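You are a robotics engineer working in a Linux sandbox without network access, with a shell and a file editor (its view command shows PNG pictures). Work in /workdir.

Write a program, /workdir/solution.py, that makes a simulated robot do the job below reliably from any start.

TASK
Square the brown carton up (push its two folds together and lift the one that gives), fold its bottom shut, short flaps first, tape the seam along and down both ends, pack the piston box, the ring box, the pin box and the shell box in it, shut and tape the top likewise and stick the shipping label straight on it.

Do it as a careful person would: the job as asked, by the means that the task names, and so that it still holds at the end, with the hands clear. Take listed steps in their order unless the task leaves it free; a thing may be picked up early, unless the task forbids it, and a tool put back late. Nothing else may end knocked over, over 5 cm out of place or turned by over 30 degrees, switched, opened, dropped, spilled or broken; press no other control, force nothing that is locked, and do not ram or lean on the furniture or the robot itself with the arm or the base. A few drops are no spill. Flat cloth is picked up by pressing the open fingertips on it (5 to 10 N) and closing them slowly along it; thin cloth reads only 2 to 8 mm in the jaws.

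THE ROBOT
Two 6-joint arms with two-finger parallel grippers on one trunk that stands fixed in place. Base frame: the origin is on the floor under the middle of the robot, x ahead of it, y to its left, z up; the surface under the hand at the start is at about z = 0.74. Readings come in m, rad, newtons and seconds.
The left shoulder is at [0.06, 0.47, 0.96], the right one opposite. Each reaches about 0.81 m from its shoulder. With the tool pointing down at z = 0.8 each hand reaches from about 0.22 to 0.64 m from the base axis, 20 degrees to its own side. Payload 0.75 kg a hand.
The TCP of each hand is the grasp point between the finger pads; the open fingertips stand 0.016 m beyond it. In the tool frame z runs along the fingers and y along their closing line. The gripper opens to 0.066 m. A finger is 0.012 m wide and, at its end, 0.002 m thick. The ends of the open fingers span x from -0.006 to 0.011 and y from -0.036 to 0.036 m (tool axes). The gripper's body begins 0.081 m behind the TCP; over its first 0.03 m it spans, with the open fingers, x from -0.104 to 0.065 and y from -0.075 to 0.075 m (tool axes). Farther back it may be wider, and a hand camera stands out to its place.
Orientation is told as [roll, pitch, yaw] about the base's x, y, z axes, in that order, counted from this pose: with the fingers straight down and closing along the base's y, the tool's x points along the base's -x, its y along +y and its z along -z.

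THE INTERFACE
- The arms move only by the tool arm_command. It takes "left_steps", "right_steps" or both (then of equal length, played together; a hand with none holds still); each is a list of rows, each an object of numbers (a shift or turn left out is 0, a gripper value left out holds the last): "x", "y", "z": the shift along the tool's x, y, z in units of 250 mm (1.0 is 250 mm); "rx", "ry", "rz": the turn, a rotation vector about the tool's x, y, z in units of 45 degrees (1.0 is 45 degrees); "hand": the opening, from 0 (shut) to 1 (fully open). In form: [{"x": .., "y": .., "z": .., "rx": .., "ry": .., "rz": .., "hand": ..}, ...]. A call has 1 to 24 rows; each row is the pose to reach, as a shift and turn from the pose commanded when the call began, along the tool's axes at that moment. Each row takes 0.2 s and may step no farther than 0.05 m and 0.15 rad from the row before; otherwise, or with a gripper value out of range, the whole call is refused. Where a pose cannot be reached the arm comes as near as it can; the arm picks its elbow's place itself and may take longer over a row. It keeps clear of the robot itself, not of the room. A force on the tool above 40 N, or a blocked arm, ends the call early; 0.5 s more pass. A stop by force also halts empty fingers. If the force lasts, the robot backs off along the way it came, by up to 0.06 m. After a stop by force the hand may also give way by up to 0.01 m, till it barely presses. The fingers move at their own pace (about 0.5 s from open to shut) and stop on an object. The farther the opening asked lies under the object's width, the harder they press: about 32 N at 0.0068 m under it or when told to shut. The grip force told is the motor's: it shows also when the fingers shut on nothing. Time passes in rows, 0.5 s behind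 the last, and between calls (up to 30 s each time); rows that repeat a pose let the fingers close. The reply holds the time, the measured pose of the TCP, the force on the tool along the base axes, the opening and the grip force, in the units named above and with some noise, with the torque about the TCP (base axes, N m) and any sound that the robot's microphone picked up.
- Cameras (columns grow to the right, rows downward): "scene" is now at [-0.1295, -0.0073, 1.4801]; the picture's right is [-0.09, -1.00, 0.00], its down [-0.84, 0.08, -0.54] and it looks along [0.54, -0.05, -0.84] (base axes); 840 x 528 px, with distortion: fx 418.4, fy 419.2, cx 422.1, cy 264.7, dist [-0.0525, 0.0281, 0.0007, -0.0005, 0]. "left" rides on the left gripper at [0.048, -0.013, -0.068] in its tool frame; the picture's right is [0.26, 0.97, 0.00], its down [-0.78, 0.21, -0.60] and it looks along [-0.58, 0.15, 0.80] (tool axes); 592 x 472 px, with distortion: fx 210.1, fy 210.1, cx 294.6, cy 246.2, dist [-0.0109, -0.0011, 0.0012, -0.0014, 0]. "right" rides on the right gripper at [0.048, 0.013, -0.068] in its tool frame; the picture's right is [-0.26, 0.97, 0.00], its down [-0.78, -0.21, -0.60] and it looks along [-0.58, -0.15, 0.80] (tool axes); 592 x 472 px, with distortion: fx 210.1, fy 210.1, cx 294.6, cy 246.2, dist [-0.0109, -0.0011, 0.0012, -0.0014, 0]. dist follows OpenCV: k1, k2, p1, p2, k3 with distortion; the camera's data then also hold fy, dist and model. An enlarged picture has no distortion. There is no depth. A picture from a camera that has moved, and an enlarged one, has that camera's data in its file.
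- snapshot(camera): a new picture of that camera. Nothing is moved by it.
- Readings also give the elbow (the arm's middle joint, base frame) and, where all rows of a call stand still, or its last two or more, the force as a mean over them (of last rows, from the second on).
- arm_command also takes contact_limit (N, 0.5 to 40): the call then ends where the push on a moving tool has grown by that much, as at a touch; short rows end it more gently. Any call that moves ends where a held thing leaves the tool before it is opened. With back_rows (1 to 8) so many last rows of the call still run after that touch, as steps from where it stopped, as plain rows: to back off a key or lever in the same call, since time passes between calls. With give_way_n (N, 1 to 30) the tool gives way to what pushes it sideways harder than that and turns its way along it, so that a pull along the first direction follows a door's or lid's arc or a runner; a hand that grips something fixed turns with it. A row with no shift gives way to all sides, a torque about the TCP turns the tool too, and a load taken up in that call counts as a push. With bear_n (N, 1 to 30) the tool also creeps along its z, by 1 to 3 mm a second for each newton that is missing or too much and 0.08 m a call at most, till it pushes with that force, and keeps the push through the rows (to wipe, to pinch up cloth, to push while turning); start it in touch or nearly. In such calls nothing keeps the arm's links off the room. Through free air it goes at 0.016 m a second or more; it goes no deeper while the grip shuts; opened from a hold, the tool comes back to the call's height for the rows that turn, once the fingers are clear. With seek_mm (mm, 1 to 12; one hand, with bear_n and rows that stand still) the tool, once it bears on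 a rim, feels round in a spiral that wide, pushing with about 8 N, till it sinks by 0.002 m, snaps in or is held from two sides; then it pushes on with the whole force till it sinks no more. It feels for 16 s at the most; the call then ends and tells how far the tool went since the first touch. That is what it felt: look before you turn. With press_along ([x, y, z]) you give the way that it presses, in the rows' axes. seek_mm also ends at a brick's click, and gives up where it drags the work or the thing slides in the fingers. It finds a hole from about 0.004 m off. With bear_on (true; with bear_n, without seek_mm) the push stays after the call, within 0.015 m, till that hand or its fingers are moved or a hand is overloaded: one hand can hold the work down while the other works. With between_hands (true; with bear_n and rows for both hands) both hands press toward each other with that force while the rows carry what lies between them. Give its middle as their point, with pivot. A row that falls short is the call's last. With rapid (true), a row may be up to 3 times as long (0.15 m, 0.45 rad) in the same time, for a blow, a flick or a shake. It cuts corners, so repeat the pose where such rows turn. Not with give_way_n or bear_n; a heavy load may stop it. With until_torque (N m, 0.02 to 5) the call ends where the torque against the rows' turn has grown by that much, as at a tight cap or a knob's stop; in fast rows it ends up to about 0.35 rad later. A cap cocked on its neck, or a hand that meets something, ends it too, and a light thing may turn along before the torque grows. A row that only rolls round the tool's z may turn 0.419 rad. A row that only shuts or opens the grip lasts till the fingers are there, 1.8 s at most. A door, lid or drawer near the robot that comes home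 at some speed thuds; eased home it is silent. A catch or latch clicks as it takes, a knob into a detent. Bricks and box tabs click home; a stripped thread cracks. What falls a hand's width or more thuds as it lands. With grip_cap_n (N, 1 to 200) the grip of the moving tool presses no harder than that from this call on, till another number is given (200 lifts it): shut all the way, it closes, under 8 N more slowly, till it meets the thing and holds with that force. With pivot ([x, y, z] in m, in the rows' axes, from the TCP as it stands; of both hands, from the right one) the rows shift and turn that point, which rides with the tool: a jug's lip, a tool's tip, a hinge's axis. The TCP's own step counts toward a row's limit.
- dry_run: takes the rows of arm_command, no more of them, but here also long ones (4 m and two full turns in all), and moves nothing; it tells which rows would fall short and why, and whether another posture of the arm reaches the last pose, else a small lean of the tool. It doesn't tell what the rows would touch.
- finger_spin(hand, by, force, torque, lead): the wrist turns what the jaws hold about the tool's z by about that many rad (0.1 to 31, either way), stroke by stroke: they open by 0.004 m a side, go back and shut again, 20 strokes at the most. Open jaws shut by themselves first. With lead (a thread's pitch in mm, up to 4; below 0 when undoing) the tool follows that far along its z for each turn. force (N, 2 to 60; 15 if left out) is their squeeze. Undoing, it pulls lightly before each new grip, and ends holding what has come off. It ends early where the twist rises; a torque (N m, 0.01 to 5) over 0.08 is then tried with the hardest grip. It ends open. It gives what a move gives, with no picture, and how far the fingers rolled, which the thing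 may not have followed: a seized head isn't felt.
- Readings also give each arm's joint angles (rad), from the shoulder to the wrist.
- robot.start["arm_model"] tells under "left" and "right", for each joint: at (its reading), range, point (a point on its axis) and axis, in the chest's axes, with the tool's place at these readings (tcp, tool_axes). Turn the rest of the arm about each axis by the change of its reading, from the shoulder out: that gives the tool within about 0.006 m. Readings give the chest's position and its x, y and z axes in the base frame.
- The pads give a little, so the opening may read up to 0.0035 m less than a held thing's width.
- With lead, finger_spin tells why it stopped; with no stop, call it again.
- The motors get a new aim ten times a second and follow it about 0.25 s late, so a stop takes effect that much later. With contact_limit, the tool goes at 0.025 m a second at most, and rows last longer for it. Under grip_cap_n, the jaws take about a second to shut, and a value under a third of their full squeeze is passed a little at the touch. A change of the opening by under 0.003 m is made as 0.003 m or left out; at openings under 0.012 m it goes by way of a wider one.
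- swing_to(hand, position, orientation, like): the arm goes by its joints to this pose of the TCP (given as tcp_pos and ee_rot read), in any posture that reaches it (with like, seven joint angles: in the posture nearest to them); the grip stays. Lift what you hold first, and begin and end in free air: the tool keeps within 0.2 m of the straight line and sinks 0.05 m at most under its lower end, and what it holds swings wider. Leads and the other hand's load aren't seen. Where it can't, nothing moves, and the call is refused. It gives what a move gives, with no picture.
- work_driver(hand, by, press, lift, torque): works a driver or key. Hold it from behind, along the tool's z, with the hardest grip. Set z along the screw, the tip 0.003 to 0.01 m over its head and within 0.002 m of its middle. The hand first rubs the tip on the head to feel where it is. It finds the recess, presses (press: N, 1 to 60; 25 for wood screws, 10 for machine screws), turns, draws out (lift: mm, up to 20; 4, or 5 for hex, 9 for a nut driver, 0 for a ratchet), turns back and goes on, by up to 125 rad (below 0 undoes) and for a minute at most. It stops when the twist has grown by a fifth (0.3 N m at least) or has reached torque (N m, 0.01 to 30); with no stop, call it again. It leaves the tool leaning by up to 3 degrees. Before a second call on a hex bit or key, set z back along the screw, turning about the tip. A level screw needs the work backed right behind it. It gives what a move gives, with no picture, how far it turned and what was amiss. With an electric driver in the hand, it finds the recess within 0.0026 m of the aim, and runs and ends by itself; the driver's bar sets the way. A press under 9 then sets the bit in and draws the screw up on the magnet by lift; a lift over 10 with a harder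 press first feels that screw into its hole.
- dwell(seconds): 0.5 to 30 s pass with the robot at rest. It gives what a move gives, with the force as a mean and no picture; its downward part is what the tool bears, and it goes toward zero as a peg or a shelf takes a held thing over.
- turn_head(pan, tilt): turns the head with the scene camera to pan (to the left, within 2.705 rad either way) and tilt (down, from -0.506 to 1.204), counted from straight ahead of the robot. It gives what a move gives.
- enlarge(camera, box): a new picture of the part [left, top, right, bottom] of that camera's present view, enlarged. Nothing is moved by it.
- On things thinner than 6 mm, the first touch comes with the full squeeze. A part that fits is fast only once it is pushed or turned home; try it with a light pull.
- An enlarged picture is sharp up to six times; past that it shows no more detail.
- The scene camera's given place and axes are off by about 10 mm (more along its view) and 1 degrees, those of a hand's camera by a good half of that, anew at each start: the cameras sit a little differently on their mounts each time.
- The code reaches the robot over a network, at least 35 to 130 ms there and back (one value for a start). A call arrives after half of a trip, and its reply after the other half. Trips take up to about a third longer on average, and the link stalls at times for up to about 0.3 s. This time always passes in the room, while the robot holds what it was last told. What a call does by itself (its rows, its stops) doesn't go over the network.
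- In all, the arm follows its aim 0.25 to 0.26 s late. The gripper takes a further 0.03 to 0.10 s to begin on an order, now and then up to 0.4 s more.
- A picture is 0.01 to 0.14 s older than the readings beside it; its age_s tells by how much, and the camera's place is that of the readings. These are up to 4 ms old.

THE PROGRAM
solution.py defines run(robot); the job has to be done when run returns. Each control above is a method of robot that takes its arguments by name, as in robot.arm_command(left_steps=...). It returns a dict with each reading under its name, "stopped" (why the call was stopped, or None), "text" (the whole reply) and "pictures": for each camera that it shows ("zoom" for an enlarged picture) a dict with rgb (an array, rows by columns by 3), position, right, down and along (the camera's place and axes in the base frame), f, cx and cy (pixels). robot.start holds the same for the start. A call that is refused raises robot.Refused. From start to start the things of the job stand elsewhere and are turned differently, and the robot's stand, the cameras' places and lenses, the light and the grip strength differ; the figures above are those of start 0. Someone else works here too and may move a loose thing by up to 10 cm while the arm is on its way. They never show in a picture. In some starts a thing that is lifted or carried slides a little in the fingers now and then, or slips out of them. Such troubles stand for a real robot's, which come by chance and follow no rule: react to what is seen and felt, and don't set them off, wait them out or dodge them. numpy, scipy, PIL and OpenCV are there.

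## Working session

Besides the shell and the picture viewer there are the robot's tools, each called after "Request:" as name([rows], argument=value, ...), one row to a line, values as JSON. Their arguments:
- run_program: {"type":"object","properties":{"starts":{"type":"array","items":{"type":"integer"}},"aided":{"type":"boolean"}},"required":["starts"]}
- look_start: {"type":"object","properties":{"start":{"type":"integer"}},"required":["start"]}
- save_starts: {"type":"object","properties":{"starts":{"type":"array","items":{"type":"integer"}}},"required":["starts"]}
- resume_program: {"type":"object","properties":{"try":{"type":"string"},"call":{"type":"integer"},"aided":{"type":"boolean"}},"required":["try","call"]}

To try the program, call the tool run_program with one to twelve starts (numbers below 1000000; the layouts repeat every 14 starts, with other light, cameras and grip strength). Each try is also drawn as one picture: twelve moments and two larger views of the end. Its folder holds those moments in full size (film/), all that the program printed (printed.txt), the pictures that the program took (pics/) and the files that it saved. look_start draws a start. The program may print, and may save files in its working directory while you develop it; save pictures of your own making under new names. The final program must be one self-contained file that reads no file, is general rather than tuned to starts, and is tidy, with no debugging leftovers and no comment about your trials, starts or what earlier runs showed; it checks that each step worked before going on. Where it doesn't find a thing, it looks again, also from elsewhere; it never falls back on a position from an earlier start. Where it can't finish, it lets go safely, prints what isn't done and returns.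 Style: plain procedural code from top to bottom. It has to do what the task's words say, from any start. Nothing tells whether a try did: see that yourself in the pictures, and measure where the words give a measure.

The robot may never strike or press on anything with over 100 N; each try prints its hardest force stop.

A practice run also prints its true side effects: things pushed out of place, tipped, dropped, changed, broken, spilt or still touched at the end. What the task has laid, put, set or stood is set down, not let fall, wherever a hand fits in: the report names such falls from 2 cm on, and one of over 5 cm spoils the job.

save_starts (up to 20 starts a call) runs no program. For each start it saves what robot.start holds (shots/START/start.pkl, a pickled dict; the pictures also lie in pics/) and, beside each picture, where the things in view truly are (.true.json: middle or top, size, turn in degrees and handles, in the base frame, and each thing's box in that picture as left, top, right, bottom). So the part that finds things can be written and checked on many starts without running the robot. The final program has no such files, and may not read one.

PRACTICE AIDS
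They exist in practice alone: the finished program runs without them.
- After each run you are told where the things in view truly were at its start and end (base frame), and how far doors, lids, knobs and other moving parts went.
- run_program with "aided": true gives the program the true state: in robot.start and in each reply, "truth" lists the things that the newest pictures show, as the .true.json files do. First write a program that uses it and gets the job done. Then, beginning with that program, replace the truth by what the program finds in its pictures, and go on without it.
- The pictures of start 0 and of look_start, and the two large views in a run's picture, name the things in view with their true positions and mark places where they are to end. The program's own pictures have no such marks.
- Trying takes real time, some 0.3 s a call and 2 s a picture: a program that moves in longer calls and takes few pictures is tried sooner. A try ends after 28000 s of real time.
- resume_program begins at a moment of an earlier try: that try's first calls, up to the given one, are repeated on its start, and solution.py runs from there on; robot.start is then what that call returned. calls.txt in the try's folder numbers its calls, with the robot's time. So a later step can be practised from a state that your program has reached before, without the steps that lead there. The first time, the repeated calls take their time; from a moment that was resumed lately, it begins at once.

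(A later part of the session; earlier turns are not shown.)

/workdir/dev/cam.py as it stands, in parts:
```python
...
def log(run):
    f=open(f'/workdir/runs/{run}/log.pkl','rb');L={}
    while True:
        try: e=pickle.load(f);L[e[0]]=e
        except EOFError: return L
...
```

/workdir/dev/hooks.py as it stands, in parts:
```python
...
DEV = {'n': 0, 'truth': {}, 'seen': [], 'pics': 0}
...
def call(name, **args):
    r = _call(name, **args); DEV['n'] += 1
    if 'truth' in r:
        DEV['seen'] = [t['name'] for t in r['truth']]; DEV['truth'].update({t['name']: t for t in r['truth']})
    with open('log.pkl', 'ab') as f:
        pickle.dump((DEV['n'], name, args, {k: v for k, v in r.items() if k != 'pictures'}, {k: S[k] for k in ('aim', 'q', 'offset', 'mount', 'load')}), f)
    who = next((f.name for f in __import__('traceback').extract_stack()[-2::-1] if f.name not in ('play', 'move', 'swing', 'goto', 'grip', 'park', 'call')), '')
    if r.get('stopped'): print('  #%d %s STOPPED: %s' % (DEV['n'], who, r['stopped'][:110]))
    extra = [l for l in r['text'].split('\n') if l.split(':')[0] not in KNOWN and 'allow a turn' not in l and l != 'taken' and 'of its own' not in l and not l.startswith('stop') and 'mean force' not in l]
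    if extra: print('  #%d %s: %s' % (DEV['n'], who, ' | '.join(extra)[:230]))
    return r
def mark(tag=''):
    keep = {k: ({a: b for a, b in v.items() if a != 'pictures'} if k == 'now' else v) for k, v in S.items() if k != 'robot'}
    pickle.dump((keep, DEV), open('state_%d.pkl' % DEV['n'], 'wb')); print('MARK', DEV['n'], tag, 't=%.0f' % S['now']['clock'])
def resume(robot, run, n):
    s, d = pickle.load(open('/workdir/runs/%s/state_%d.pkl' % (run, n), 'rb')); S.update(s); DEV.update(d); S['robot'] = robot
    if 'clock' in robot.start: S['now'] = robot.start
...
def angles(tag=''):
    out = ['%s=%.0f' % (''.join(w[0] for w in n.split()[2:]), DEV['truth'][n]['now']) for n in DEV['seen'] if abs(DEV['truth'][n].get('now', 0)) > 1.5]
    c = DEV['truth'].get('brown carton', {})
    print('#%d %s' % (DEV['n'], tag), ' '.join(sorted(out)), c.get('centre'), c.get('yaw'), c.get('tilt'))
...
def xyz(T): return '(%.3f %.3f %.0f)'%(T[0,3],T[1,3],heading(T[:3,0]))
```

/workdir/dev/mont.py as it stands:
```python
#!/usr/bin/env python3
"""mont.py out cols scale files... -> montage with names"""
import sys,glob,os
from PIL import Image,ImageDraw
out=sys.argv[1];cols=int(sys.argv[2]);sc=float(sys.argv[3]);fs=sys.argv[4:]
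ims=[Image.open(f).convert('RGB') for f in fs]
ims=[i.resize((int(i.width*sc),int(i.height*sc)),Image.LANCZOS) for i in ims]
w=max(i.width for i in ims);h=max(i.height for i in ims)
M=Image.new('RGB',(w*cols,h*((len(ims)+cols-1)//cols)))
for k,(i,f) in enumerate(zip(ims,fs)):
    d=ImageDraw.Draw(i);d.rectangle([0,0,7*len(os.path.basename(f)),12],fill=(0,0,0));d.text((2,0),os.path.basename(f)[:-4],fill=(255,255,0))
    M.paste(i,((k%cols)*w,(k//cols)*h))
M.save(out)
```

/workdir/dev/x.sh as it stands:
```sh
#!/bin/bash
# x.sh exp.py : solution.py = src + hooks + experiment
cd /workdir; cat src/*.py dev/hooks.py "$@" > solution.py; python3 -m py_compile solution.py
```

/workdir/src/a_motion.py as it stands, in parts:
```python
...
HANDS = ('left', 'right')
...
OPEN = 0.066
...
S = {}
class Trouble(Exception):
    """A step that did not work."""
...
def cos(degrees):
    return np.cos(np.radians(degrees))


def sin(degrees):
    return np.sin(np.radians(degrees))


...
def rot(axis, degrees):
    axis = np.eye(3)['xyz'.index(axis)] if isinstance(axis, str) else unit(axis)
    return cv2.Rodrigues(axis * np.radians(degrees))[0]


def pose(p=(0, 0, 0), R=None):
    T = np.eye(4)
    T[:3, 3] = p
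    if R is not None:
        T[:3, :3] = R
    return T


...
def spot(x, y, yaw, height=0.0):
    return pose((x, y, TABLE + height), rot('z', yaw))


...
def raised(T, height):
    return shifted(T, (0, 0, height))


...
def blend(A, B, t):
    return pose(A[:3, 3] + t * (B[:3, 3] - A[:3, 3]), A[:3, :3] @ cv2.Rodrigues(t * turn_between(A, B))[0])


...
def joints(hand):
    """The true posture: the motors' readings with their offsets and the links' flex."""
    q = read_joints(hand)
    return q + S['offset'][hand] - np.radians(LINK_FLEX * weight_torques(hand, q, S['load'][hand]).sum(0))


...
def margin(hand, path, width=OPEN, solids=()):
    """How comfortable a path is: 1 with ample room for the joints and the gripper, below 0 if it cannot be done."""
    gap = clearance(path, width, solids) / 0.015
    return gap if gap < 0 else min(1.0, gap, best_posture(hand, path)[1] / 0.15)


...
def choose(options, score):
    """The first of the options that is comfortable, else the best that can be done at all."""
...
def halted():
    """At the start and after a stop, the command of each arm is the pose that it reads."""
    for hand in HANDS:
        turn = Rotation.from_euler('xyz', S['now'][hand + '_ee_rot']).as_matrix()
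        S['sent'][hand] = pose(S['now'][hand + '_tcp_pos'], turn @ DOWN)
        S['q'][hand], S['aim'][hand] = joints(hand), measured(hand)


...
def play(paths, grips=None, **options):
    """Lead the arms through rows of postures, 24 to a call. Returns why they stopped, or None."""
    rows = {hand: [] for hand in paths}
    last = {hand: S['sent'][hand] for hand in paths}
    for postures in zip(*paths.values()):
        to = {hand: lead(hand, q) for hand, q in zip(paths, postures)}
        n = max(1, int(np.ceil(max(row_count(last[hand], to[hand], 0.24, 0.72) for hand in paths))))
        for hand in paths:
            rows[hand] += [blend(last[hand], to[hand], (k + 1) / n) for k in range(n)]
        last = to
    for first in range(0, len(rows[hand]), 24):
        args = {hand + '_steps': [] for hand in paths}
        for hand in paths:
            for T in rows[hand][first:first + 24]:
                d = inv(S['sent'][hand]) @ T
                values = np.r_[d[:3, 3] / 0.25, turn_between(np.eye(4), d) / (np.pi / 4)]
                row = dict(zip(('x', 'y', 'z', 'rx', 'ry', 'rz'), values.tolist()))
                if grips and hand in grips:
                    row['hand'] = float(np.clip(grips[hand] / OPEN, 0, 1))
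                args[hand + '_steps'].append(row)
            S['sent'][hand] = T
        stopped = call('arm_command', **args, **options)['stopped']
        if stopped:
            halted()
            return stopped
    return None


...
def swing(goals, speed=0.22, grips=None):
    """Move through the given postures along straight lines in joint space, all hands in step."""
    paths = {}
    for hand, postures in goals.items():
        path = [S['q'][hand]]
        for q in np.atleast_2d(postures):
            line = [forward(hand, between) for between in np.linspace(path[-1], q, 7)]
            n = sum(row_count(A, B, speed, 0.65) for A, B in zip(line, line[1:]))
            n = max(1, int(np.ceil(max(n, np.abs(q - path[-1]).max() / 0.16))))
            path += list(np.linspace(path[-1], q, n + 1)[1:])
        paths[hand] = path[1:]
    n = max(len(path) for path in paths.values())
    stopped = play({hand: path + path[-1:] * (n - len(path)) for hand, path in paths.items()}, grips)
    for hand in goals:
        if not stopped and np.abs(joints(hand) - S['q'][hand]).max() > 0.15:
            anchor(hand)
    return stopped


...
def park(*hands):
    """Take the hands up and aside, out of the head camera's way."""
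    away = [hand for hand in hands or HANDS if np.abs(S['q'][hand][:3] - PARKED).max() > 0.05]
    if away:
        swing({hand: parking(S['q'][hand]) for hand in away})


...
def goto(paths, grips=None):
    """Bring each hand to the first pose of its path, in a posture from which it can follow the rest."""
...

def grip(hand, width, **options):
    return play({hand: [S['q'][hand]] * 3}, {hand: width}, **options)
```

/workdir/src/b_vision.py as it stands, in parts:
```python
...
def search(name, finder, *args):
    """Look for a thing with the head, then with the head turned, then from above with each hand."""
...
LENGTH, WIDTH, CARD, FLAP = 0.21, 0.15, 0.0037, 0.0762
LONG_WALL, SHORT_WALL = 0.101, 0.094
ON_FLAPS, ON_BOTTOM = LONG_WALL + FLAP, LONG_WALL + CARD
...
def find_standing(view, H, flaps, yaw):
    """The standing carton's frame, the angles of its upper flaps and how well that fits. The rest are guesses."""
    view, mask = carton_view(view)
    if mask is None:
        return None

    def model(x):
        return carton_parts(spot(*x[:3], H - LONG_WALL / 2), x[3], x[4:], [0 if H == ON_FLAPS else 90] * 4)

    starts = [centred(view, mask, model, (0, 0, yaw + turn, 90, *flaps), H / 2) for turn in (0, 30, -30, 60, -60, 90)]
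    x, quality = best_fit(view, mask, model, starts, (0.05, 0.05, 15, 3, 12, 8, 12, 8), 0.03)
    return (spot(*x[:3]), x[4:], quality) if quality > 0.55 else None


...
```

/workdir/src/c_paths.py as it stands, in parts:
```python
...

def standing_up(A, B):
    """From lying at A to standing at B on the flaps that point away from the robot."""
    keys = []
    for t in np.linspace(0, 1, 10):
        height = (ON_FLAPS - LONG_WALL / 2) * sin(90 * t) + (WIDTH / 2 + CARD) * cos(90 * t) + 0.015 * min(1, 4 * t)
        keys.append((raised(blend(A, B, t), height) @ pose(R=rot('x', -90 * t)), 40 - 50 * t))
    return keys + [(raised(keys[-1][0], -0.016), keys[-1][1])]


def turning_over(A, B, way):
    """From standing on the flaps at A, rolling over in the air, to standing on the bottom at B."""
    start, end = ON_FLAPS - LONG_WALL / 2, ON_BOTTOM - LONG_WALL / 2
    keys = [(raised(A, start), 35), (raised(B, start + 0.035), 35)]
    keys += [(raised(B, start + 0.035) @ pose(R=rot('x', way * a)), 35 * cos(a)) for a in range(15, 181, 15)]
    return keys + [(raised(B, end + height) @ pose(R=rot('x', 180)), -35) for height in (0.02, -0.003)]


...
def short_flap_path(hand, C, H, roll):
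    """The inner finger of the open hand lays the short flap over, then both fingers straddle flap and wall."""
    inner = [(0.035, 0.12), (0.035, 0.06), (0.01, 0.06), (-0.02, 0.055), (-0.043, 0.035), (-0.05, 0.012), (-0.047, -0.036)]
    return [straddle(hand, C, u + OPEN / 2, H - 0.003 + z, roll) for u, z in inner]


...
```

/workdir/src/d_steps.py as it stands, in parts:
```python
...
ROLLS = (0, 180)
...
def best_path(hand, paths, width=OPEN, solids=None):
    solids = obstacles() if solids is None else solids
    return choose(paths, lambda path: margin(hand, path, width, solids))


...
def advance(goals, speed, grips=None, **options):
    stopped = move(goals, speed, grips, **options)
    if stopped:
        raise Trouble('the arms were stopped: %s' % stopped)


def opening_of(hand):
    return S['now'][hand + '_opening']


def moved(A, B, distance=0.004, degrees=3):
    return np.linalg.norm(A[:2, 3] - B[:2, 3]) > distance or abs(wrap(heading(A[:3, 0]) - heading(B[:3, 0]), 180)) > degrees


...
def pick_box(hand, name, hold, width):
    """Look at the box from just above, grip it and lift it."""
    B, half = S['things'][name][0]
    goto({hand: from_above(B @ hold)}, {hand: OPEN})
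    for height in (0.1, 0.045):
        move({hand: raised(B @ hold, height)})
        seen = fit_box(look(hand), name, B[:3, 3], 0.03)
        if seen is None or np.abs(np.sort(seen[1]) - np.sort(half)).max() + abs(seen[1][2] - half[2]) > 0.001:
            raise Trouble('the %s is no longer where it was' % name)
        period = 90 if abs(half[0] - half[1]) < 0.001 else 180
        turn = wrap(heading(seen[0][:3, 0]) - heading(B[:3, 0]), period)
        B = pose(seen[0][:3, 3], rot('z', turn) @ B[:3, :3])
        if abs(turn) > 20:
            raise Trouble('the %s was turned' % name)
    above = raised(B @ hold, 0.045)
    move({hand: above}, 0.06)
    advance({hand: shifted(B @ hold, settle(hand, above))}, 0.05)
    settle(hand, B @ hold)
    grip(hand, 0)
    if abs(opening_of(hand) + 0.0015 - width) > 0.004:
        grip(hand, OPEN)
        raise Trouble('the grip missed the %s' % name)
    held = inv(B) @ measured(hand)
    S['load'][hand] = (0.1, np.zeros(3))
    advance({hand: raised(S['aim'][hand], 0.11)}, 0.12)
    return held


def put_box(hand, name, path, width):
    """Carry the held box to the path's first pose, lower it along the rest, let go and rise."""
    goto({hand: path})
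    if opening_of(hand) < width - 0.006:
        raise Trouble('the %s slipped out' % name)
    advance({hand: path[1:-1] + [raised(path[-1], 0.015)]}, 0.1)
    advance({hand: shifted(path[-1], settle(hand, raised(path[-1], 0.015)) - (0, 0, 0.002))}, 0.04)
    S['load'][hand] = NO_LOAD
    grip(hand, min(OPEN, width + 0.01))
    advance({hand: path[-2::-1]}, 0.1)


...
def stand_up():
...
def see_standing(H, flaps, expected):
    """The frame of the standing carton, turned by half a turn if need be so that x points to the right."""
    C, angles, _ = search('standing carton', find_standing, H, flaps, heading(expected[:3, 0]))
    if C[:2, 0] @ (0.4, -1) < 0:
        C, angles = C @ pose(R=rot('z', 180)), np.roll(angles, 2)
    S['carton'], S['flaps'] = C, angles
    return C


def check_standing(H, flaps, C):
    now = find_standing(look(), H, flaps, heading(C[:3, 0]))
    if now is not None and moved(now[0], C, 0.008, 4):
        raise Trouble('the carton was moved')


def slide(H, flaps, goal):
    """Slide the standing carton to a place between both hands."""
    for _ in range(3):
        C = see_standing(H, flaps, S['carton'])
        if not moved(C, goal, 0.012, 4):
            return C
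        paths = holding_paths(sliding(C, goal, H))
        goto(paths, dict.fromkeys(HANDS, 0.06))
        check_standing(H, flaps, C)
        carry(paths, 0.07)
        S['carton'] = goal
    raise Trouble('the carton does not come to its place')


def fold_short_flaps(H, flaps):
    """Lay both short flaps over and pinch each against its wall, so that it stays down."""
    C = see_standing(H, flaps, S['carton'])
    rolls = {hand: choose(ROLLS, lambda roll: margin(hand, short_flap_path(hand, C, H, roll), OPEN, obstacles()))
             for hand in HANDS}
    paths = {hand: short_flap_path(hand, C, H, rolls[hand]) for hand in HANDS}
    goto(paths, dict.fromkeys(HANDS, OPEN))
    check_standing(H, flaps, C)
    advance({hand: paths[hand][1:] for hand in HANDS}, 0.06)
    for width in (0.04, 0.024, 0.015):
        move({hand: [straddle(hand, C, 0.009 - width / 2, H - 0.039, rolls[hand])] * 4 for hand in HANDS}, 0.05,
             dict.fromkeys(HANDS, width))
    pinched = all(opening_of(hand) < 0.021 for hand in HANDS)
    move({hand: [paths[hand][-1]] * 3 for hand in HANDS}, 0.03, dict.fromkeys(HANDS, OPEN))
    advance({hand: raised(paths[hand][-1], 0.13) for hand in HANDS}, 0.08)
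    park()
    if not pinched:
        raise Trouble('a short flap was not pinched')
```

```bash
cd /workdir; ls runs; cat dev/h1.py; cat dev/last.sh; cat dev/lg.py; cat dev/off.py; cat runs/040_start6/printed.txt; ls runs/040_start6 runs/040_start6/pics
```

```text
002_start6
003_start6
004_start6
005_start6
006_start6
007_start6
008_start6
009_start6
010_start6
011_start6
012_start6
013_start6
014_start6
015_start6
016_start6
017_start6
018_start3
018_start6
019_start6
020_start6
021_start6
022_start6
023_start6
024_start6
025_start6
026_start6
027_start6
028_start6
029_start6
030_start6
031_start6
032_start3
032_start6
032_start9
033_start6
034_start5
034_start6
034_start9
035_start6
036_start11
036_start3
036_start5
036_start6
037_start6
038_start6
039_start6
040_start6

def on_face(B, c, n, u, tilt):
    R = rot(u, tilt) @ axes(n, y=u)
    corner = vec(0.009 if R[:, 0] @ n > 0 else -0.006, 0, TIP)
    reach = (R @ corner) @ n
    return B @ pose(np.array(c) - R[:, 2] * TIP - np.array(n) * (reach - TIP * (R[:, 2] @ n)), R)
def ends(C, gap, z, tilt):
    return {h: on_face(C, (SIDE[h] * (0.1085 + gap), 0, z), vec(-SIDE[h], 0, 0), vec(0, -SIDE[h], 0), tilt) for h in HANDS}
def long_flap(C, hand, H, a, r, elev, x=0.0, roll=0):
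    s = -SIDE[hand]; a = np.radians(a); t = 0.008
    p = vec(x, s * (0.075 - r * np.sin(a) + t * np.cos(a)), H + r * np.cos(a) + t * np.sin(a))
    z = vec(0, -s * np.cos(np.radians(elev)), -np.sin(np.radians(elev)))
    return C @ at_tip(p, axes(z, x=(0, 0, -1)) @ rot('z', roll))
def straddle(C, hand, u, z, tilt=10, lean=6):
    s = SIDE[hand]
    R = rot('x', lean) @ rot('y', s * tilt) @ axes((0, 0, -1), x=(0, -1, 0))
    return C @ at_tip((s * (0.105 + u), 0.005, z), R)
ROLLER = vec(0.235, -0.0335, 0)
def hold(b): return pose((0.038, 0, 0.002), rot('y', -b) @ rot('z', 180) @ DOWN)
HOLD = hold(62)
def gun_at(C, x, z, phi, y=0):
    gx = vec(np.cos(np.radians(phi)), 0, np.sin(np.radians(phi))); gz = vec(0, -1, 0)
    R = np.c_[gx, np.cross(gz, gx), gz]
    return C @ pose(vec(x, y, z) - R @ ROLLER, R) @ HOLD
def gun_truth(C):
    t = S['truth']['red tape gun']; c = apply(inv(C), t['centre']); d = c - apply(inv(C), t['handles'][0])
    print('   gun centre', c, 'phi %.0f side %.0f' % (np.degrees(np.arctan2(d[2], d[0])) % 360 - 10.3, np.degrees(np.arcsin(d[1] / np.linalg.norm(d)))), [n for n in S['seen'] if 'tape' in n])
def presser(C, x, y, z, elev=27):
    return C @ at_tip((x, y, z + 0.0055), axes((0, -np.cos(np.radians(elev)), -np.sin(np.radians(elev))), x=(0, 0, 1)))

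from scipy.optimize import least_squares
def carton_now():
    t = S['truth']['brown carton']
    return pose((t['centre'][0], t['centre'][1], TABLE), rot('z', t['yaw'])) @ pose((0.003, 0.0768, 0))
def true_gun(prior):
    t = S['truth']['red tape gun']
    def P(v): return prior @ pose(v[:3], Rotation.from_rotvec(v[3:]).as_matrix())
    def res(v):
        G = P(v); y = np.radians(t['yaw'])
        return np.r_[(G[:3, 3] - t['handles'][0]) / 3e-4, (apply(G, (0.0934, 0.017, 0)) - t['centre']) / 3e-4,
                     (np.degrees(np.arccos(G[2, 2])) - t.get('tilt', 0)) / 0.3, (G[1, 0] * np.cos(y) - G[0, 0] * np.sin(y)) / 0.004, v[3:] / 0.1]
    return P(least_squares(res, np.zeros(6)).x)
def gun_report(tag='', update=True):
    global HOLD
    M = measured('right'); G = true_gun(M @ inv(HOLD)); HOLD = S['HOLD'] = inv(G) @ M if update else HOLD
    C = carton_now(); g = inv(C) @ G; r = S['now']
    F = C[:3, :3].T @ r['right_wrist_force']
    print('#%d %s roller' % (S['n'], tag), np.round(apply(g, ROLLER) * 1000).astype(int), 'phi %.0f side %.0f twist %.0f' % (np.degrees(np.arctan2(g[2, 0], g[0, 0])) % 360, np.degrees(np.arcsin(g[1, 0])), np.degrees(np.arcsin(g[1, 1]))),
          'F', np.round(F).astype(int), 'C', C[:2, 3], S['truth']['brown carton']['yaw'], 'j6 %.1f' % np.degrees(S['q']['right'] - solve('right', M, np.sign(S['q']['right'][4])))[5], [S['truth'].get('brown carton %s flap' % n, {}).get('now') for n in FLAPS])
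FLAPS = ('front bottom', 'back bottom')

def rolling(C, x, z, phi, normal, force):
    n = vec(np.cos(np.radians(normal)), 0, np.sin(np.radians(normal)))
    p = vec(x, 0, z) + 0.012 * n
    G = gun_at(C, p[0], p[2], phi) @ inv(HOLD)
    F = -force * C[:3, :3] @ n; grasp = apply(G, HOLD[:3, 3]); roller = apply(G, ROLLER)
    m = G[:3, 2] @ (np.cross(roller - grasp, -F) + np.cross(apply(G, (0.11, 0.01, 0)) - grasp, (0, 0, -4.7)))
    pry = -np.sign(m) * 9 * max(0, abs(m) - 0.45)
    T = G @ pose(HOLD[:3, 3], rot('z', pry) @ HOLD[:3, :3])
    return pressing('right', T, F, roller)
#!/bin/bash
# last.sh pattern n cols scale : montage of last n matching pictures of newest run
d=$(ls -d /workdir/runs/* | tail -1); cd $d/pics; /workdir/dev/mont.py /workdir/m1.png $3 $4 $(ls *.png | grep -E "$1" | sort -n | tail -$2); echo $d
#!/usr/bin/env python3
"""lg.py run first last : tip positions, lag and force per call"""
exec(open('/workdir/dev/off.py').read())
L=cam.log(sys.argv[1])
for n in range(int(sys.argv[2]),int(sys.argv[3])+1):
    if n not in L or 'clock' not in L[n][3]: continue
    _,name,args,r,st=L[n]; S.update(st); S['now']=r
    out=[]
    for h in HANDS:
        if h+'_steps' in args or len(sys.argv)>4:
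            M=measured(h); out.append('%s tip %s lag %s F %s o%.0f'%(h[0],np.round((apply(M,(0,0,TIP))-(0,0,TABLE))*1000).astype(int),np.round((S['aim'][h][:3,3]-M[:3,3])*1000).astype(int),np.round(r[h+'_wrist_force']).astype(int),r[h+'_opening']*1000))
    print(n,' | '.join(out),'STOP' if r.get('stopped') else '')
import sys,glob,time,pickle,os; sys.path.insert(0,'/workdir/dev')
import cam
from PIL import Image
for f in sorted(glob.glob('/workdir/src/*.py')): exec(compile(open(f).read(),f,'exec'))
np.set_printoptions(precision=3, suppress=True, linewidth=200)
def state(run,n=None):
    f=sorted(glob.glob(f'/workdir/runs/{run}/state_*.pkl'),key=lambda f:int(f.split('_')[-1][:-4]))[0] if n is None else f'/workdir/runs/{run}/state_{n}.pkl'
    s,d=pickle.load(open(f,'rb')); S.update(s); return d
def pics(run,kind): return sorted(glob.glob(f'/workdir/runs/{run}/pics/*_{kind}.png'),key=lambda f:int(os.path.basename(f).split('_')[0]))
def view_of(f,camera='scene'):
    p=cam.load(f); v=digest(p,camera); v['rgb']=p['rgb']; return v
def overlay(v,parts,col=(255,0,255),im=None):
    im=v['rgb'].copy() if im is None else im
    for part in parts: cv2.polylines(im,[cv2.convexHull(np.clip(pixels(v,part),-5000,5000).round().astype(np.int32))],True,col,1)
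    return im
def classes(v):
    im=np.full(v['rgb'].shape,128,np.uint8)
    for k,c in dict(mat=(60,110,100),dark=(0,0,0),white=(255,255,255),brown=(170,120,70),orange=(255,128,0),yellow=(255,255,0),red=(255,0,0),blue=(0,0,255),green=(0,255,0)).items(): im[v[k]]=c
    return im
def save(tiles,cols,name='m1.png',scale=1):
    h=max(t.shape[0] for t in tiles); w=max(t.shape[1] for t in tiles); out=np.zeros((h*((len(tiles)+cols-1)//cols),w*cols,3),np.uint8)
    for i,t in enumerate(tiles): out[i//cols*h:i//cols*h+t.shape[0],i%cols*w:i%cols*w+t.shape[1]]=t
    Image.fromarray(cv2.resize(out,None,fx=scale,fy=scale,interpolation=cv2.INTER_AREA if scale<1 else cv2.INTER_NEAREST)).save('/workdir/'+name)
#191 0.006[array([415, 176,  79]), array([410, -62,  79])][array([-4,  2,  1]), array([-4, -3,  2])] bw=96 lw=84 rw=84 [0.415, 0.068, 0.742] -91.0 0
#193 0.002[array([415, 172,  79]), array([411, -57,  80])][array([-4,  2,  2]), array([-4, -4,  0])] bw=96 lw=84 rw=84 [0.415, 0.068, 0.742] -91.0 0
#195 0.000[array([416, 170,  78]), array([412, -57,  78])][array([-4,  4,  3]), array([-4, -5,  2])] bw=97 lw=83 rw=83 [0.415, 0.068, 0.742] -91.0 0
#197 -0.002[array([416, 170,  78]), array([413, -57,  77])][array([-4,  5,  4]), array([-3, -7,  2])] bw=97 lw=83 rw=83 [0.416, 0.068, 0.742] -91.0 0
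#199 -0.004[array([417, 170,  79]), array([413, -56,  76])][array([-6,  6,  3]), array([-5, -8,  1])] bw=97 lw=83 rw=83 [0.417, 0.068, 0.742] -91.0 0
#201 -0.006[array([415, 166,  78]), array([414, -53,  78])][array([-3,  4,  2]), array([-4, -6,  2])] bw=113 lw=67 rw=67 [0.414, 0.077, 0.756] -90.0 7
#203 -0.009[array([415, 162,  78]), array([414, -49,  78])][array([-3,  4,  2]), array([-5, -6,  2])] bw=118 lw=62 rw=62 [0.414, 0.078, 0.762] -90.0 10
#205 dwell[array([415, 162,  78]), array([414, -49,  78])][array([-2,  3,  2]), array([-3, -5,  1])] bw=120 lw=60 rw=60 [0.414, 0.078, 0.763] -90.0 11
runs/040_start6:
calls.txt
film
film.png
log.pkl
pics
printed.txt
solution.py

runs/040_start6/pics:
223_zoom.json
223_zoom.png
224_scene.json
224_scene.png
225_zoom.json
225_zoom.png
227_scene.json
227_scene.png
230_zoom.json
230_zoom.png
232_zoom.json
232_zoom.png
234_zoom.json
234_zoom.png
236_zoom.json
236_zoom.png
238_zoom.json
238_zoom.png
240_zoom.json
240_zoom.png
242_zoom.json
242_zoom.png
244_zoom.json
244_zoom.png
```

```bash
cd /workdir; python3 - <<'E'
import re
p='src/c_paths.py'; s=open(p).read()
a=s.index('def standing_up'); b=s.index('def turning_over')
s=s[:a]+'''def standing_up(A, B):
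    """From lying at A to standing at B on the flaps that point away from the robot."""
    keys = []
    for t in np.linspace(0, 1, 10):
        height = (ON_FLAPS - LONG_WALL / 2) * sin(90 * t) + (WIDTH / 2 + CARD) * cos(90 * t) + 0.015 * min(1, 4 * t)
        keys.append((raised(blend(A, B, t), height) @ pose(R=rot('x', 90 - 90 * t)) @ pose((0, 0.018, 0)), 35))
    return keys + [(raised(keys[-1][0], -0.016), 35)]


'''+s[b:]
open(p,'w').write(s)
p='src/b_vision.py'; s=open(p).read()
s=s.replace('''"""The standing carton's frame, the angles of its upper flaps and how well that fits. The rest are guesses."""''','''"""The standing carton's frame, the angles of its upper flaps and that of its corners, from guesses at them."""''')
s=s.replace('''(0.05, 0.05, 15, 3, 12, 8, 12, 8), 0.03)
    return (spot(*x[:3]), x[4:], quality) if quality > 0.55 else None''','''(0.05, 0.05, 15, 10, 12, 8, 12, 8), 0.03)
    return (spot(*x[:3]), x[4:], x[3]) if quality > 0.55 else None''')
open(p,'w').write(s)
p='src/d_steps.py'; s=open(p).read()
s=s.replace("C, angles, _ = search('standing carton'","C, angles, S['shear'] = search('standing carton'")
s=s.replace("if not moved(C, goal, 0.012, 4):","if not moved(C, goal, 0.012, 4) and abs(S['shear'] - 90) < 5:")
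open(p,'w').write(s)
E
cat > dev/e1.py <<'E'
def rep(t):
    C=S['carton']; print(t, xyz(C), 'flaps', S['flaps'], 'shear %.1f'%S['shear']); angles()
def run(robot):
    resume(robot,'038_start6',184)
    stand_up(); rep('stood'); mark('stood')
    fold_short_flaps(ON_FLAPS,(0,0,0,0)); see_standing(ON_FLAPS,(0,100,0,100),S['carton']); rep('short'); mark('short')
    slide(ON_FLAPS,(0,100,0,100),S['taping']); rep('slid'); print(xyz(S['taping'])); mark('slid')
E
dev/x.sh dev/e1.py
```

```text
(no output)
```

Request:
resume_program(try="038_start6", call=184, aided=true)

```text
start 6: the program ran to its end; ended at 383 s after 42 calls; force stops 0; side effects: none; picture: runs/041_start6/film.png
truly, at the start (base frame, m): brown carton middle [0.415, 0.035, 0.742], turned -90.0 degrees; piston box middle [0.56, 0.275, 0.766], turned -33.0 degrees; brown carton inside top [0.37, 0.035, 0.818], turned -90.0 degrees; ring box middle [0.335, 0.339, 0.75], turned -177.0 degrees; pin box middle [0.611, 0.187, 0.752], turned -18.0 degrees; shell box middle [0.448, 0.37, 0.754], turned -120.0 degrees; shipping label middle [0.615, -0.31, 0.815], turned -90.0 degrees; brown carton back bottom flap middle [0.326, -0.115, 0.751], turned to 0.0 degrees (shut 90.0, open 0.0); brown carton back wall middle [0.415, -0.115, 0.751], turned to 178.0 degrees (shut 90.0, open 0.0); brown carton front bottom flap middle [0.326, 0.035, 0.742], turned to 0.0 degrees (shut 90.0, open 0.0); brown carton left bottom flap middle [0.33, 0.065, 0.748], turned to 0.0 degrees (shut 90.0, open 0.0); brown carton left wall middle [0.415, 0.065, 0.748], turned to 2.0 degrees (shut 90.0, open 0.0); brown carton back top flap middle [0.504, -0.115, 0.751], turned to 0.0 degrees (shut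 90.0, open 0.0); brown carton front top flap middle [0.504, 0.035, 0.742], turned to 0.0 degrees (shut 90.0, open 0.0); brown carton left top flap middle [0.5, 0.065, 0.748], turned to 0.0 degrees (shut 90.0, open 0.0); label feeder middle [0.641, -0.31, 0.777], turned -90.0 degrees
truly, at the end (base frame, m): brown carton middle [0.28, -0.183, 0.866], turned -53.0 degrees; piston box middle [0.56, 0.275, 0.766], turned -33.0 degrees; brown carton inside top [0.341, -0.137, 0.911], turned -53.0 degrees; ring box middle [0.366, 0.398, 0.75], turned 32.0 degrees; pin box middle [0.611, 0.187, 0.752], turned -18.0 degrees; shell box middle [0.469, 0.404, 0.754], turned 36.0 degrees; shipping label middle [0.615, -0.31, 0.815], turned -90.0 degrees; brown carton front bottom flap middle [0.28, -0.183, 0.955], turned to 0.6 degrees (shut 90.0, open 0.0); brown carton right bottom flap middle [0.386, -0.193, 0.915], turned to 88.1 degrees (shut 90.0, open 0.0); brown carton back bottom flap middle [0.406, -0.096, 0.955], turned to 0.0 degrees (shut 90.0, open 0.0); brown carton left bottom flap middle [0.301, -0.085, 0.915], turned to 87.2 degrees (shut 90.0, open 0.0); brown carton right wall middle [0.407, -0.225, 0.866], turned to 87.4 degrees (shut 90.0, open 0.0); brown carton back wall middle [0.406, -0.096, 0.866], turned to 92.6 degrees (shut 90.0, open 0.0); brown carton left wall middle [0.279, -0.054, 0.866], turned to 87.4 degrees (shut 90.0, open 0.0); brown carton right top flap middle [0.407, -0.225, 0.782], turned to 0.4 degrees (shut 90.0, open 0.0); brown carton front top flap middle [0.28, -0.183, 0.778], turned to 0.8 degrees (shut 90.0, open 0.0)
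truly, parts that move: brown carton back bottom flap turns from 90 (shut) to 0 (open) degrees: 0 at the start, 0 to 0 on the way, 0 at the end; brown carton back wall turns from 90 (shut) to 0 (open) degrees: 178 at the start, 89.3 to 178 on the way, 92.6 at the end; brown carton front bottom flap turns from 90 (shut) to 0 (open) degrees: 0 at the start, 0 to 0.7 on the way, 0.6 at the end; brown carton left bottom flap turns from 90 (shut) to 0 (open) degrees: 0 at the start, 0 to 160.6 on the way, 87.2 at the end; brown carton left wall turns from 90 (shut) to 0 (open) degrees: 2 at the start, 2 to 90.7 on the way, 87.4 at the end; brown carton back top flap turns from 90 (shut) to 0 (open) degrees: 0 at the start, 0 to 0 on the way, 0 at the end; brown carton front top flap turns from 90 (shut) to 0 (open) degrees: 0 at the start, 0 to 0.8 on the way, 0.8 at the end; brown carton left top flap turns from 90 (shut) to 0 (open) degrees: 0 at the start, -0.1 to 0 on the way, -0.1 at the end
stood (0.388 0.019 -90) flaps [-0.035 -0.15  -3.304  0.481] shear 90.6
#198   [0.312, 0.022, 0.866] -90.0 90
MARK 198 stood t=339
  #207 fold_short_flaps STOPPED: stopped in row 4 (right hand): the held thing left the tool; the commanded pose is now the measured one
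  #208 fold_short_flaps STOPPED: stopped in row 4 (right hand): the held thing left the tool; the commanded pose is now the measured one
short (0.390 0.016 -90) flaps [-0.106 99.986  0.538 99.986] shear 88.6
#213  lbf=87 lw=88 rbf=88 rw=88 [0.315, 0.021, 0.866] -90.0 90
MARK 213 short t=365
slid (0.340 -0.142 -53) flaps [-0.355 90.707  0.574 99.989] shear 86.4
#226  bw=93 lbf=87 lw=87 rbf=88 rw=87 [0.28, -0.183, 0.866] -53.0 90
(0.340 -0.140 -56)
MARK 226 slid t=383
```

```bash
cd /workdir; dev/lg.py 041_start6 199 226; python3 - <<'E'
exec(open('/workdir/dev/off.py').read())
L=cam.log('041_start6')
for n in range(203,212):
    r=L[n][3]
    print(n,L[n][1],[(t['name'][13:],t.get('now')) for t in r.get('truth',[]) if 'bottom flap' in t['name']], r.get('left_grasp_force'), r.get('right_grasp_force'), r.get('clock'))
E
grep -n "straddle" runs/019_start6/solution.py runs/017_start6/solution.py runs/033_start6/solution.py| head -30
```

```text
201 l tip [510 234 373] lag [-115  -41  -75] F [-4  4 -4] o66 | r tip [ 508 -201  376] lag [-116   47  -78] F [-5 -4 -3] o66 
202 l tip [385 191 296] lag [ 0  1 -2] F [-4  3 -3] o66 | r tip [ 384 -155  298] lag [-1  1 -4] F [-3 -3 -1] o66 
205 l tip [384 107 144] lag [ 0  3 -6] F [ 0 -1  5] o66 | r tip [384 -71 146] lag [ 0 -1 -8] F [1 1 5] o66 
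206 l tip [384 107 143] lag [ 1  6 -4] F [ 4 -6  1] o40 | r tip [384 -71 143] lag [-1 -3 -5] F [5 8 2] o40 
207 l tip [384 115 141] lag [ 1  6 -3] F [ 1 -1  3] o25 | r tip [384 -81 141] lag [-1 -2 -3] F [2 2 2] o23 STOP
208 l tip [386 120 150] lag [ -1   5 -12] F [ 0 -1  0] o15 | r tip [385 -83 148] lag [ -1  -4 -10] F [0 1 0] o14 STOP
209 l tip [388 107 150] lag [ -3   2 -11] F [-4  4  0] o66 | r tip [386 -68 153] lag [ -2  -3 -15] F [-4 -5  0] o66 
210 l tip [385 108 278] lag [  0   1 -10] F [-1  1 -3] o66 | r tip [381 -73 279] lag [  2   1 -11] F [-2 -3 -3] o66 
211 l tip [359 338 428] lag [ 3 -7 -4] F [ 4 -1  3] o66 | r tip [ 349 -338  425] lag [ 5  2 -5] F [4 2 4] o66 
216 l tip [391 154 219] lag [  0   0 -10] F [0 1 1] o60 | r tip [ 391 -119  218] lag [-1 -2 -9] F [1 1 2] o60 
219 l tip [393 150 150] lag [ -2   3 -11] F [ 2 -1  2] o60 | r tip [ 392 -117  151] lag [ -2  -4 -12] F [1 0 2] o60 
220 l tip [399 129 143] lag [ -8 -12  -4] F [-5 15  0] o60 | r tip [398 -95 145] lag [-8 10 -6] F [ -5 -16   0] o60 
221 l tip [298 -20 142] lag [ 2 -5 -4] F [-9 18 -1] o60 | r tip [ 407 -215  144] lag [-10  13  -5] F [  6 -10  -2] o60 
222 l tip [265 -29 149] lag [ -2   2 -10] F [ 2 -5 -1] o60 | r tip [ 418 -251  149] lag [ -1  -3 -10] F [-6 -3 -1] o60 
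223 l tip [261 -28 219] lag [ 2  2 -9] F [ 0  2 -3] o60 | r tip [ 417 -256  217] lag [ 0  2 -8] F [ 0  0 -3] o60 
224 l tip [459 350 517] lag [ 6 -3 -9] F [ 3 -1  3] o60 | r tip [ 332 -273  449] lag [ 6  2 -5] F [4 0 4] o60 
203 snapshot [('left bottom flap', 0.0), ('right bottom flap', 0.0), ('front bottom flap', 0.7), ('back bottom flap', 0.0)] None None None
204 enlarge [('left bottom flap', 0.0), ('right bottom flap', 0.0), ('front bottom flap', 0.7), ('back bottom flap', 0.0)] None None None
205 arm_command [('left bottom flap', 116.8), ('right bottom flap', 117.6), ('front bottom flap', 0.7), ('back bottom flap', 0.0)] 0.3 0.1 353.4
206 arm_command [('left bottom flap', 129.1), ('right bottom flap', 129.3), ('front bottom flap', 0.7), ('back bottom flap', 0.0)] 1.7 1.4 354.8
207 arm_command [('right bottom flap', 149.2), ('left bottom flap', 147.4), ('front bottom flap', 0.7), ('back bottom flap', 0.0)] 0.6 2.2 356.6
208 arm_command [('right bottom flap', 162.1), ('left bottom flap', 160.6), ('front bottom flap', 0.7), ('back bottom flap', 0.0)] 2.9 2.7 358.2
209 arm_command [('right bottom flap', 108.5), ('left bottom flap', 112.8), ('front bottom flap', 0.6), ('back bottom flap', 0.0)] 0.1 0.1 359.8
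210 arm_command [('left bottom flap', 87.3), ('right bottom flap', 88.1), ('front bottom flap', 0.6), ('back bottom flap', 0.0)] 0.0 0.1 362.2
211 arm_command [('left bottom flap', 87.3), ('right bottom flap', 88.1), ('front bottom flap', 0.6), ('back bottom flap', 0.0)] 0.0 0.1 364.6
runs/019_start6/solution.py:332:def straddle(C, hand, u, z, tilt=10, lean=6):
runs/017_start6/solution.py:284:def straddle(C, hand, u, z, tilt=10, lean=6):
runs/017_start6/solution.py:292:    P = {h: [straddle(C, h, *w) for w in way] for h in HANDS}
runs/017_start6/solution.py:296:        move({h: [straddle(C, h, 0.009 - w / 2, H - 0.036)] * 4 for h in HANDS}, 0.05, {h: w for h in HANDS}); show('left'); show('right'); picture(); angles()
runs/033_start6/solution.py:351:def straddle(C, hand, u, z, tilt=10, lean=6):
```

View /workdir/runs/041_start6/film.png

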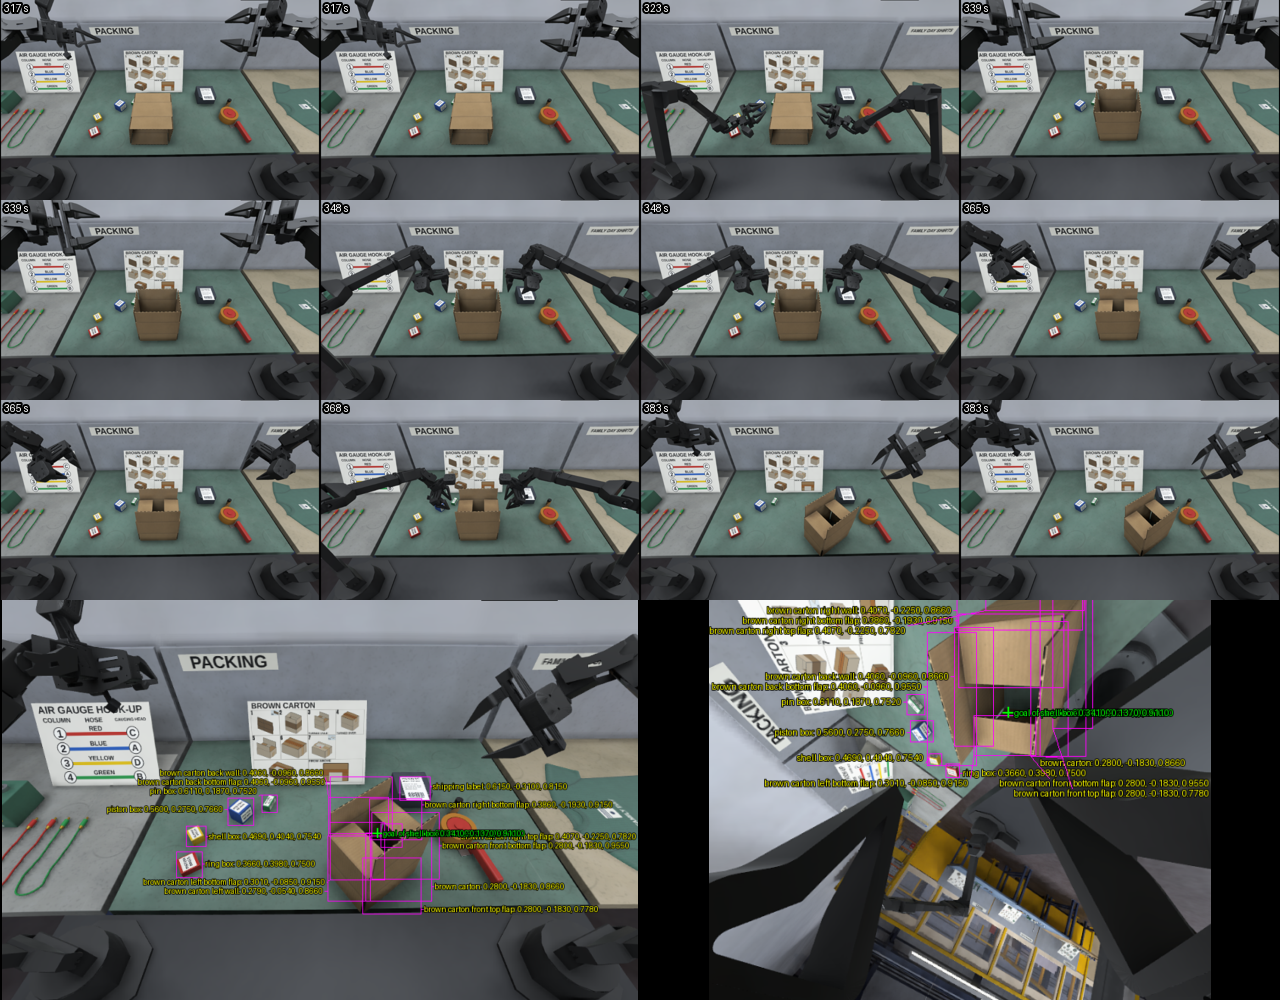

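```bash
cd /workdir; sed -n 280,320p runs/017_start6/solution.py; cut -c1-220 runs/017_start6/printed.txt | head -50
```

```text
    s = -SIDE[hand]; a = np.radians(a); t = 0.008
    p = vec(x, s * (0.075 - r * np.sin(a) + t * np.cos(a)), H + r * np.cos(a) + t * np.sin(a))
    z = vec(0, -s * np.cos(np.radians(elev)), -np.sin(np.radians(elev)))
    return C @ at_tip(p, axes(z, x=(0, 0, -1)) @ rot('z', roll))
def straddle(C, hand, u, z, tilt=10, lean=6):
    s = SIDE[hand]
    R = rot('x', lean) @ rot('y', s * tilt) @ axes((0, 0, -1), x=(0, -1, 0))
    return C @ at_tip((s * (0.105 + u), 0.005, z), R)
def run(robot):
    begin(robot, ('015_start6', 78))
    C = true_frame(); H = 0.174
    way = [(-0.017, H + 0.07), (-0.017, H + 0.015), (-0.014, H - 0.036), (0.0, H - 0.036)]
    P = {h: [straddle(C, h, *w) for w in way] for h in HANDS}
    for h in HANDS: grip(h, 0.066); goto(h, P[h])
    move({h: P[h][1:3] for h in HANDS}, 0.05); show('left'); show('right'); picture(); angles()
    for w in (0.04, 0.024, 0.018, 0.015):
        move({h: [straddle(C, h, 0.009 - w / 2, H - 0.036)] * 4 for h in HANDS}, 0.05, {h: w for h in HANDS}); show('left'); show('right'); picture(); angles()
    move({h: [P[h][2]] * 3 for h in HANDS}, 0.03, {h: 0.066 for h in HANDS})
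    move({h: P[h][0] for h in HANDS}, 0.08); picture(); angles()
    for h in HANDS: park(h)
    C = true_frame(); angles(); mark()
    H = 0.177; EL = {'left': 35, 'right': 55}; RO = {'left': 180, 'right': 0}
    for h in HANDS:
        P[h] = [long_flap(C, h, H, a, 0.06, EL[h], 0, RO[h]) for a in (-20, 0, 15, 30, 45, 60, 75, 90)]
        grip(h, 0); goto(h, [shifted(P[h][0], (0, -SIDE[h] * 0.04, 0.04))] + P[h])
    move({h: P[h][0] for h in HANDS})
    for a, b in ((1, 4), (4, 6), (6, 8)):
        move({h: P[h][a:b] for h in HANDS}, 0.05); show('left'); show('right'); picture(); angles()
    mark()
#92  l p [0.291 0.054 0.895] lag mm [ 0 -1 -1] deg [-0.1 -0.2  0. ] F [0.4, -1.7, 4.6] o 0.066 0.5
#92  r p [ 0.423 -0.078  0.894] lag mm [ 1 -1 -1] deg [0.1 0.2 0.1] F [0.5, 0.9, 3.9] o 0.066 0.0
#93  bbf=0.0 bw=90.3 fbf=-1.4 lbf=125.5 ltf=-0.0 lw=89.7 rbf=124.5 rtf=-0.0 rw=89.7 [0.301, -0.069, 0.866] -45.0 90
#94  l p [0.289 0.056 0.891] lag mm [0 0 3] deg [-0.4 -0.3 -0. ] F [2.0, -3.4, 4.6] o 0.0403 0.5
#94  r p [ 0.421 -0.077  0.892] lag mm [ 5 -4  1] deg [-0.1 -0.2 -0.1] F [-1.6, 0.8, 3.2] o 0.0403 0.9
#95  bbf=0.0 bw=90.6 fbf=-1.4 lbf=141.0 ltf=-0.0 lw=89.4 rbf=134.5 rtf=-0.0 rw=89.4 [0.3, -0.069, 0.866] -45.0 90
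  #96 arm_command STOPPED: row 3 (right hand): the held thing left the tool; the commanded pose is now the
#96  l p [0.284 0.063 0.881] lag mm [0 0 0] deg [0. 0. 0.] F [0.2, -1.5, 1.4] o 0.0248 1.6
#96  r p [ 0.425 -0.083  0.89 ] lag mm [0 0 0] deg [0. 0. 0.] F [-0.5, 1.1, 1.2] o 0.0231 1.9
#97  bbf=0.1 bw=91.4 fbf=-1.4 lbf=164.1 ltf=-0.0 lw=88.6 rbf=152.8 rtf=-0.0 rw=88.6 [0.298, -0.067, 0.866] -46.0 90
#98  l p [0.283 0.064 0.886] lag mm [-2  0  8] deg [-0.7 -0.1 -0.2] F [4.5, -8.0, -1.0] o 0.0182 1.3
#98  r p [ 0.426 -0.084  0.891] lag mm [ 7 -5  3] deg [ 0.1 -0.7 -0.2] F [-3.6, 2.8, -0.8] o 0.0168 2.1
#99  bbf=0.3 bw=93.4 fbf=-1.4 lbf=167.5 ltf=-0.0 lw=86.6 rbf=161.1 rtf=-0.0 rw=86.6 [0.296, -0.064, 0.87] -46.0 90
#100  l p [0.282 0.064 0.886] lag mm [-2  0  8] deg [-0.6 -0.  -0.1] F [4.2, -5.2, -1.9] o 0.0158 1.6
#100  r p [ 0.427 -0.084  0.891] lag mm [ 8 -6  3] deg [ 0.1 -0.6 -0.2] F [-2.6, 2.3, -1.1] o 0.0145 2.1
#101  bbf=0.3 bw=93.4 fbf=-1.4 lbf=169.6 ltf=-0.0 lw=86.6 rbf=164.5 rtf=-0.0 rw=86.6 [0.295, -0.064, 0.87] -45.0 90
#104  bbf=0.3 bw=92.7 fbf=-1.4 lbf=105.5 ltf=-0.0 lw=87.3 rbf=105.9 rtf=-0.0 rw=87.3 [0.297, -0.066, 0.866] -46.0 90
#107  bbf=0.3 fbf=-1.4 lbf=105.5 rbf=105.9 rw=87.3 [0.297, -0.066, 0.866] -46.0 90
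MARK 107  t=132
#115  l p [0.412 0.046 0.958] lag mm [-14 -13  25] deg [-1.9 -1.7 -1.6] F [13.7, 1.1, 2.3] o 0.0 19.4
#115  r p [ 0.303 -0.06   0.979] lag mm [5 4 7] deg [ 1.1 -0.6  0. ] F [-7.9, -9.1, 0.4] o 0.0 21.7
#116  bbf=15.2 btf=0.2 bw=92.7 fbf=24.6 ftf=1.1 lbf=104.9 lw=87.3 rbf=105.1 rw=87.3 [0.297, -0.066, 0.866] -46.0 90
#117  l p [0.398 0.029 0.949] lag mm [-18 -14  14] deg [-1.5 -0.9 -1.7] F [11.1, 4.8, 4.6] o 0.0 20.1
#117  r p [ 0.321 -0.043  0.959] lag mm [5 5 8] deg [ 1.5 -0.7  0.1] F [-7.2, -10.4, 3.1] o 0.0 21.5
#118  bbf=43.7 btf=-1.3 bw=92.7 fbf=63.0 ftf=2.7 lbf=104.9 ltf=-0.0 lw=87.3 rbf=105.1 rw=87.3 [0.295, -0.069, 0.866] -48.0 90
#119  l p [0.384 0.014 0.934] lag mm [-11  -7   1] deg [-0.1 -0.3 -1.2] F [8.1, 2.1, 8.7] o 0.0 19.2
#119  r p [ 0.331 -0.032  0.938] lag mm [3 2 0] deg [ 0.3 -0.1 -0.2] F [-5.4, -6.4, 6.7] o 0.0 22.0
#120  bbf=76.4 btf=-3.0 bw=92.7 fbf=90.7 ftf=8.8 lbf=104.8 ltf=-0.0 lw=87.3 rbf=104.8 rw=87.3 [0.287, -0.076, 0.866] -48.0 90
MARK 120  t=147
```

```bash
cd /workdir; python3 - <<'E'
p='src/c_paths.py'; s=open(p).read()
s=s.replace("(-0.05, 0.012), (-0.047, -0.036)]","(-0.05, 0.012), (-0.047, -0.025),\n             (-0.034, -0.042)]")
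open(p,'w').write(s)
p='src/d_steps.py'; s=open(p).read()
a=s.index("    rolls = {hand: choose(ROLLS, lambda roll: margin(hand, short_flap_path")
s=s[:a]+'''    paths = {hand: best_path(hand, [short_flap_path(hand, C, H, roll) for roll in ROLLS]) for hand in HANDS}
    goto(paths, dict.fromkeys(HANDS, OPEN))
    check_standing(H, flaps, C)
    advance({hand: paths[hand][1:] for hand in HANDS}, 0.06)
    squeeze(dict.fromkeys(HANDS, 0.014))
    call('dwell', seconds=2)
    pinched = all(opening_of(hand) < 0.02 for hand in HANDS)
    squeeze(dict.fromkeys(HANDS, OPEN))
    advance({hand: [paths[hand][-2], raised(paths[hand][-2], 0.12)] for hand in HANDS}, 0.06)
    park()
    if not pinched:
        raise Trouble('a short flap was not pinched')
'''
s=s.replace("grip(hand, 0)","squeeze({hand: 0})").replace("grip(hand, OPEN)","squeeze({hand: OPEN})").replace("grip(hand, min(OPEN, width + 0.01))","squeeze({hand: width + 0.01})")
open(p,'w').write(s)
p='src/a_motion.py'; s=open(p).read()
a=s.index("def grip(hand, width")
s=s[:a]+'''def squeeze(widths, **options):
    """Work the grippers while the arms stand still."""
    rows = {hand + '_steps': [{'hand': float(np.clip(width / OPEN, 0, 1))}] * 4 for hand, width in widths.items()}
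    if call('arm_command', **rows, **options)['stopped']:
        halted()
'''
s=s.replace('''    """At the start and after a stop, the command of each arm is the pose that it reads."""
''','''    """At the start and after a stop, the command of each arm is about the pose that it reads."""
    S['adrift'] = set(HANDS)
''')
s=s.replace("if not stopped and np.abs(joints(hand) - S['q'][hand]).max() > 0.15:","if not stopped and (hand in S['adrift'] or np.abs(joints(hand) - S['q'][hand]).max() > 0.15):")
s=s.replace('''    S['sent'][hand] = T


def parking''','''    S['sent'][hand] = T
    S['adrift'].discard(hand)


def parking''')
open(p,'w').write(s)
p='dev/hooks.py'; s=open(p).read()
s=s.replace("S.update(s); DEV.update(d)","S['adrift']=set(); S.update(s); DEV.update(d)").replace("'grip', 'park'","'squeeze', 'advance', 'park'")
open(p,'w').write(s)
E
cat > dev/e1.py <<'E'
def rep(t):
    C=S['carton']; print(t, xyz(C), 'flaps', S['flaps'], 'shear %.1f'%S['shear']); angles()
def run(robot):
    resume(robot,'041_start6',198)
    fold_short_flaps(ON_FLAPS,(0,0,0,0)); see_standing(ON_FLAPS,(0,100,0,100),S['carton']); rep('short'); mark('short')
    slide(ON_FLAPS,(0,100,0,100),S['taping']); rep('slid'); print(xyz(S['taping'])); mark('slid')
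E
dev/x.sh dev/e1.py; cat > dev/fl.py <<'E'
#!/usr/bin/env python3
"""fl.py run first last : flap angles per call"""
exec(open('/workdir/dev/off.py').read())
L=cam.log(sys.argv[1])
for n in range(int(sys.argv[2]),int(sys.argv[3])+1):
    if n in L and 'clock' in L[n][3]:
        r=L[n][3]; c=[t for t in r.get('truth',[]) if t['name']=='brown carton']
        print(n,' '.join(sorted('%s=%.0f'%(''.join(w[0] for w in t['name'].split()[2:]),t['now']) for t in r.get('truth',[]) if abs(t.get('now',0))>1.5 and 'carton' in t['name'])),(c[0]['centre'],c[0]['yaw']) if c else '')
E
chmod +x dev/fl.py
```

```text
(no output)
```

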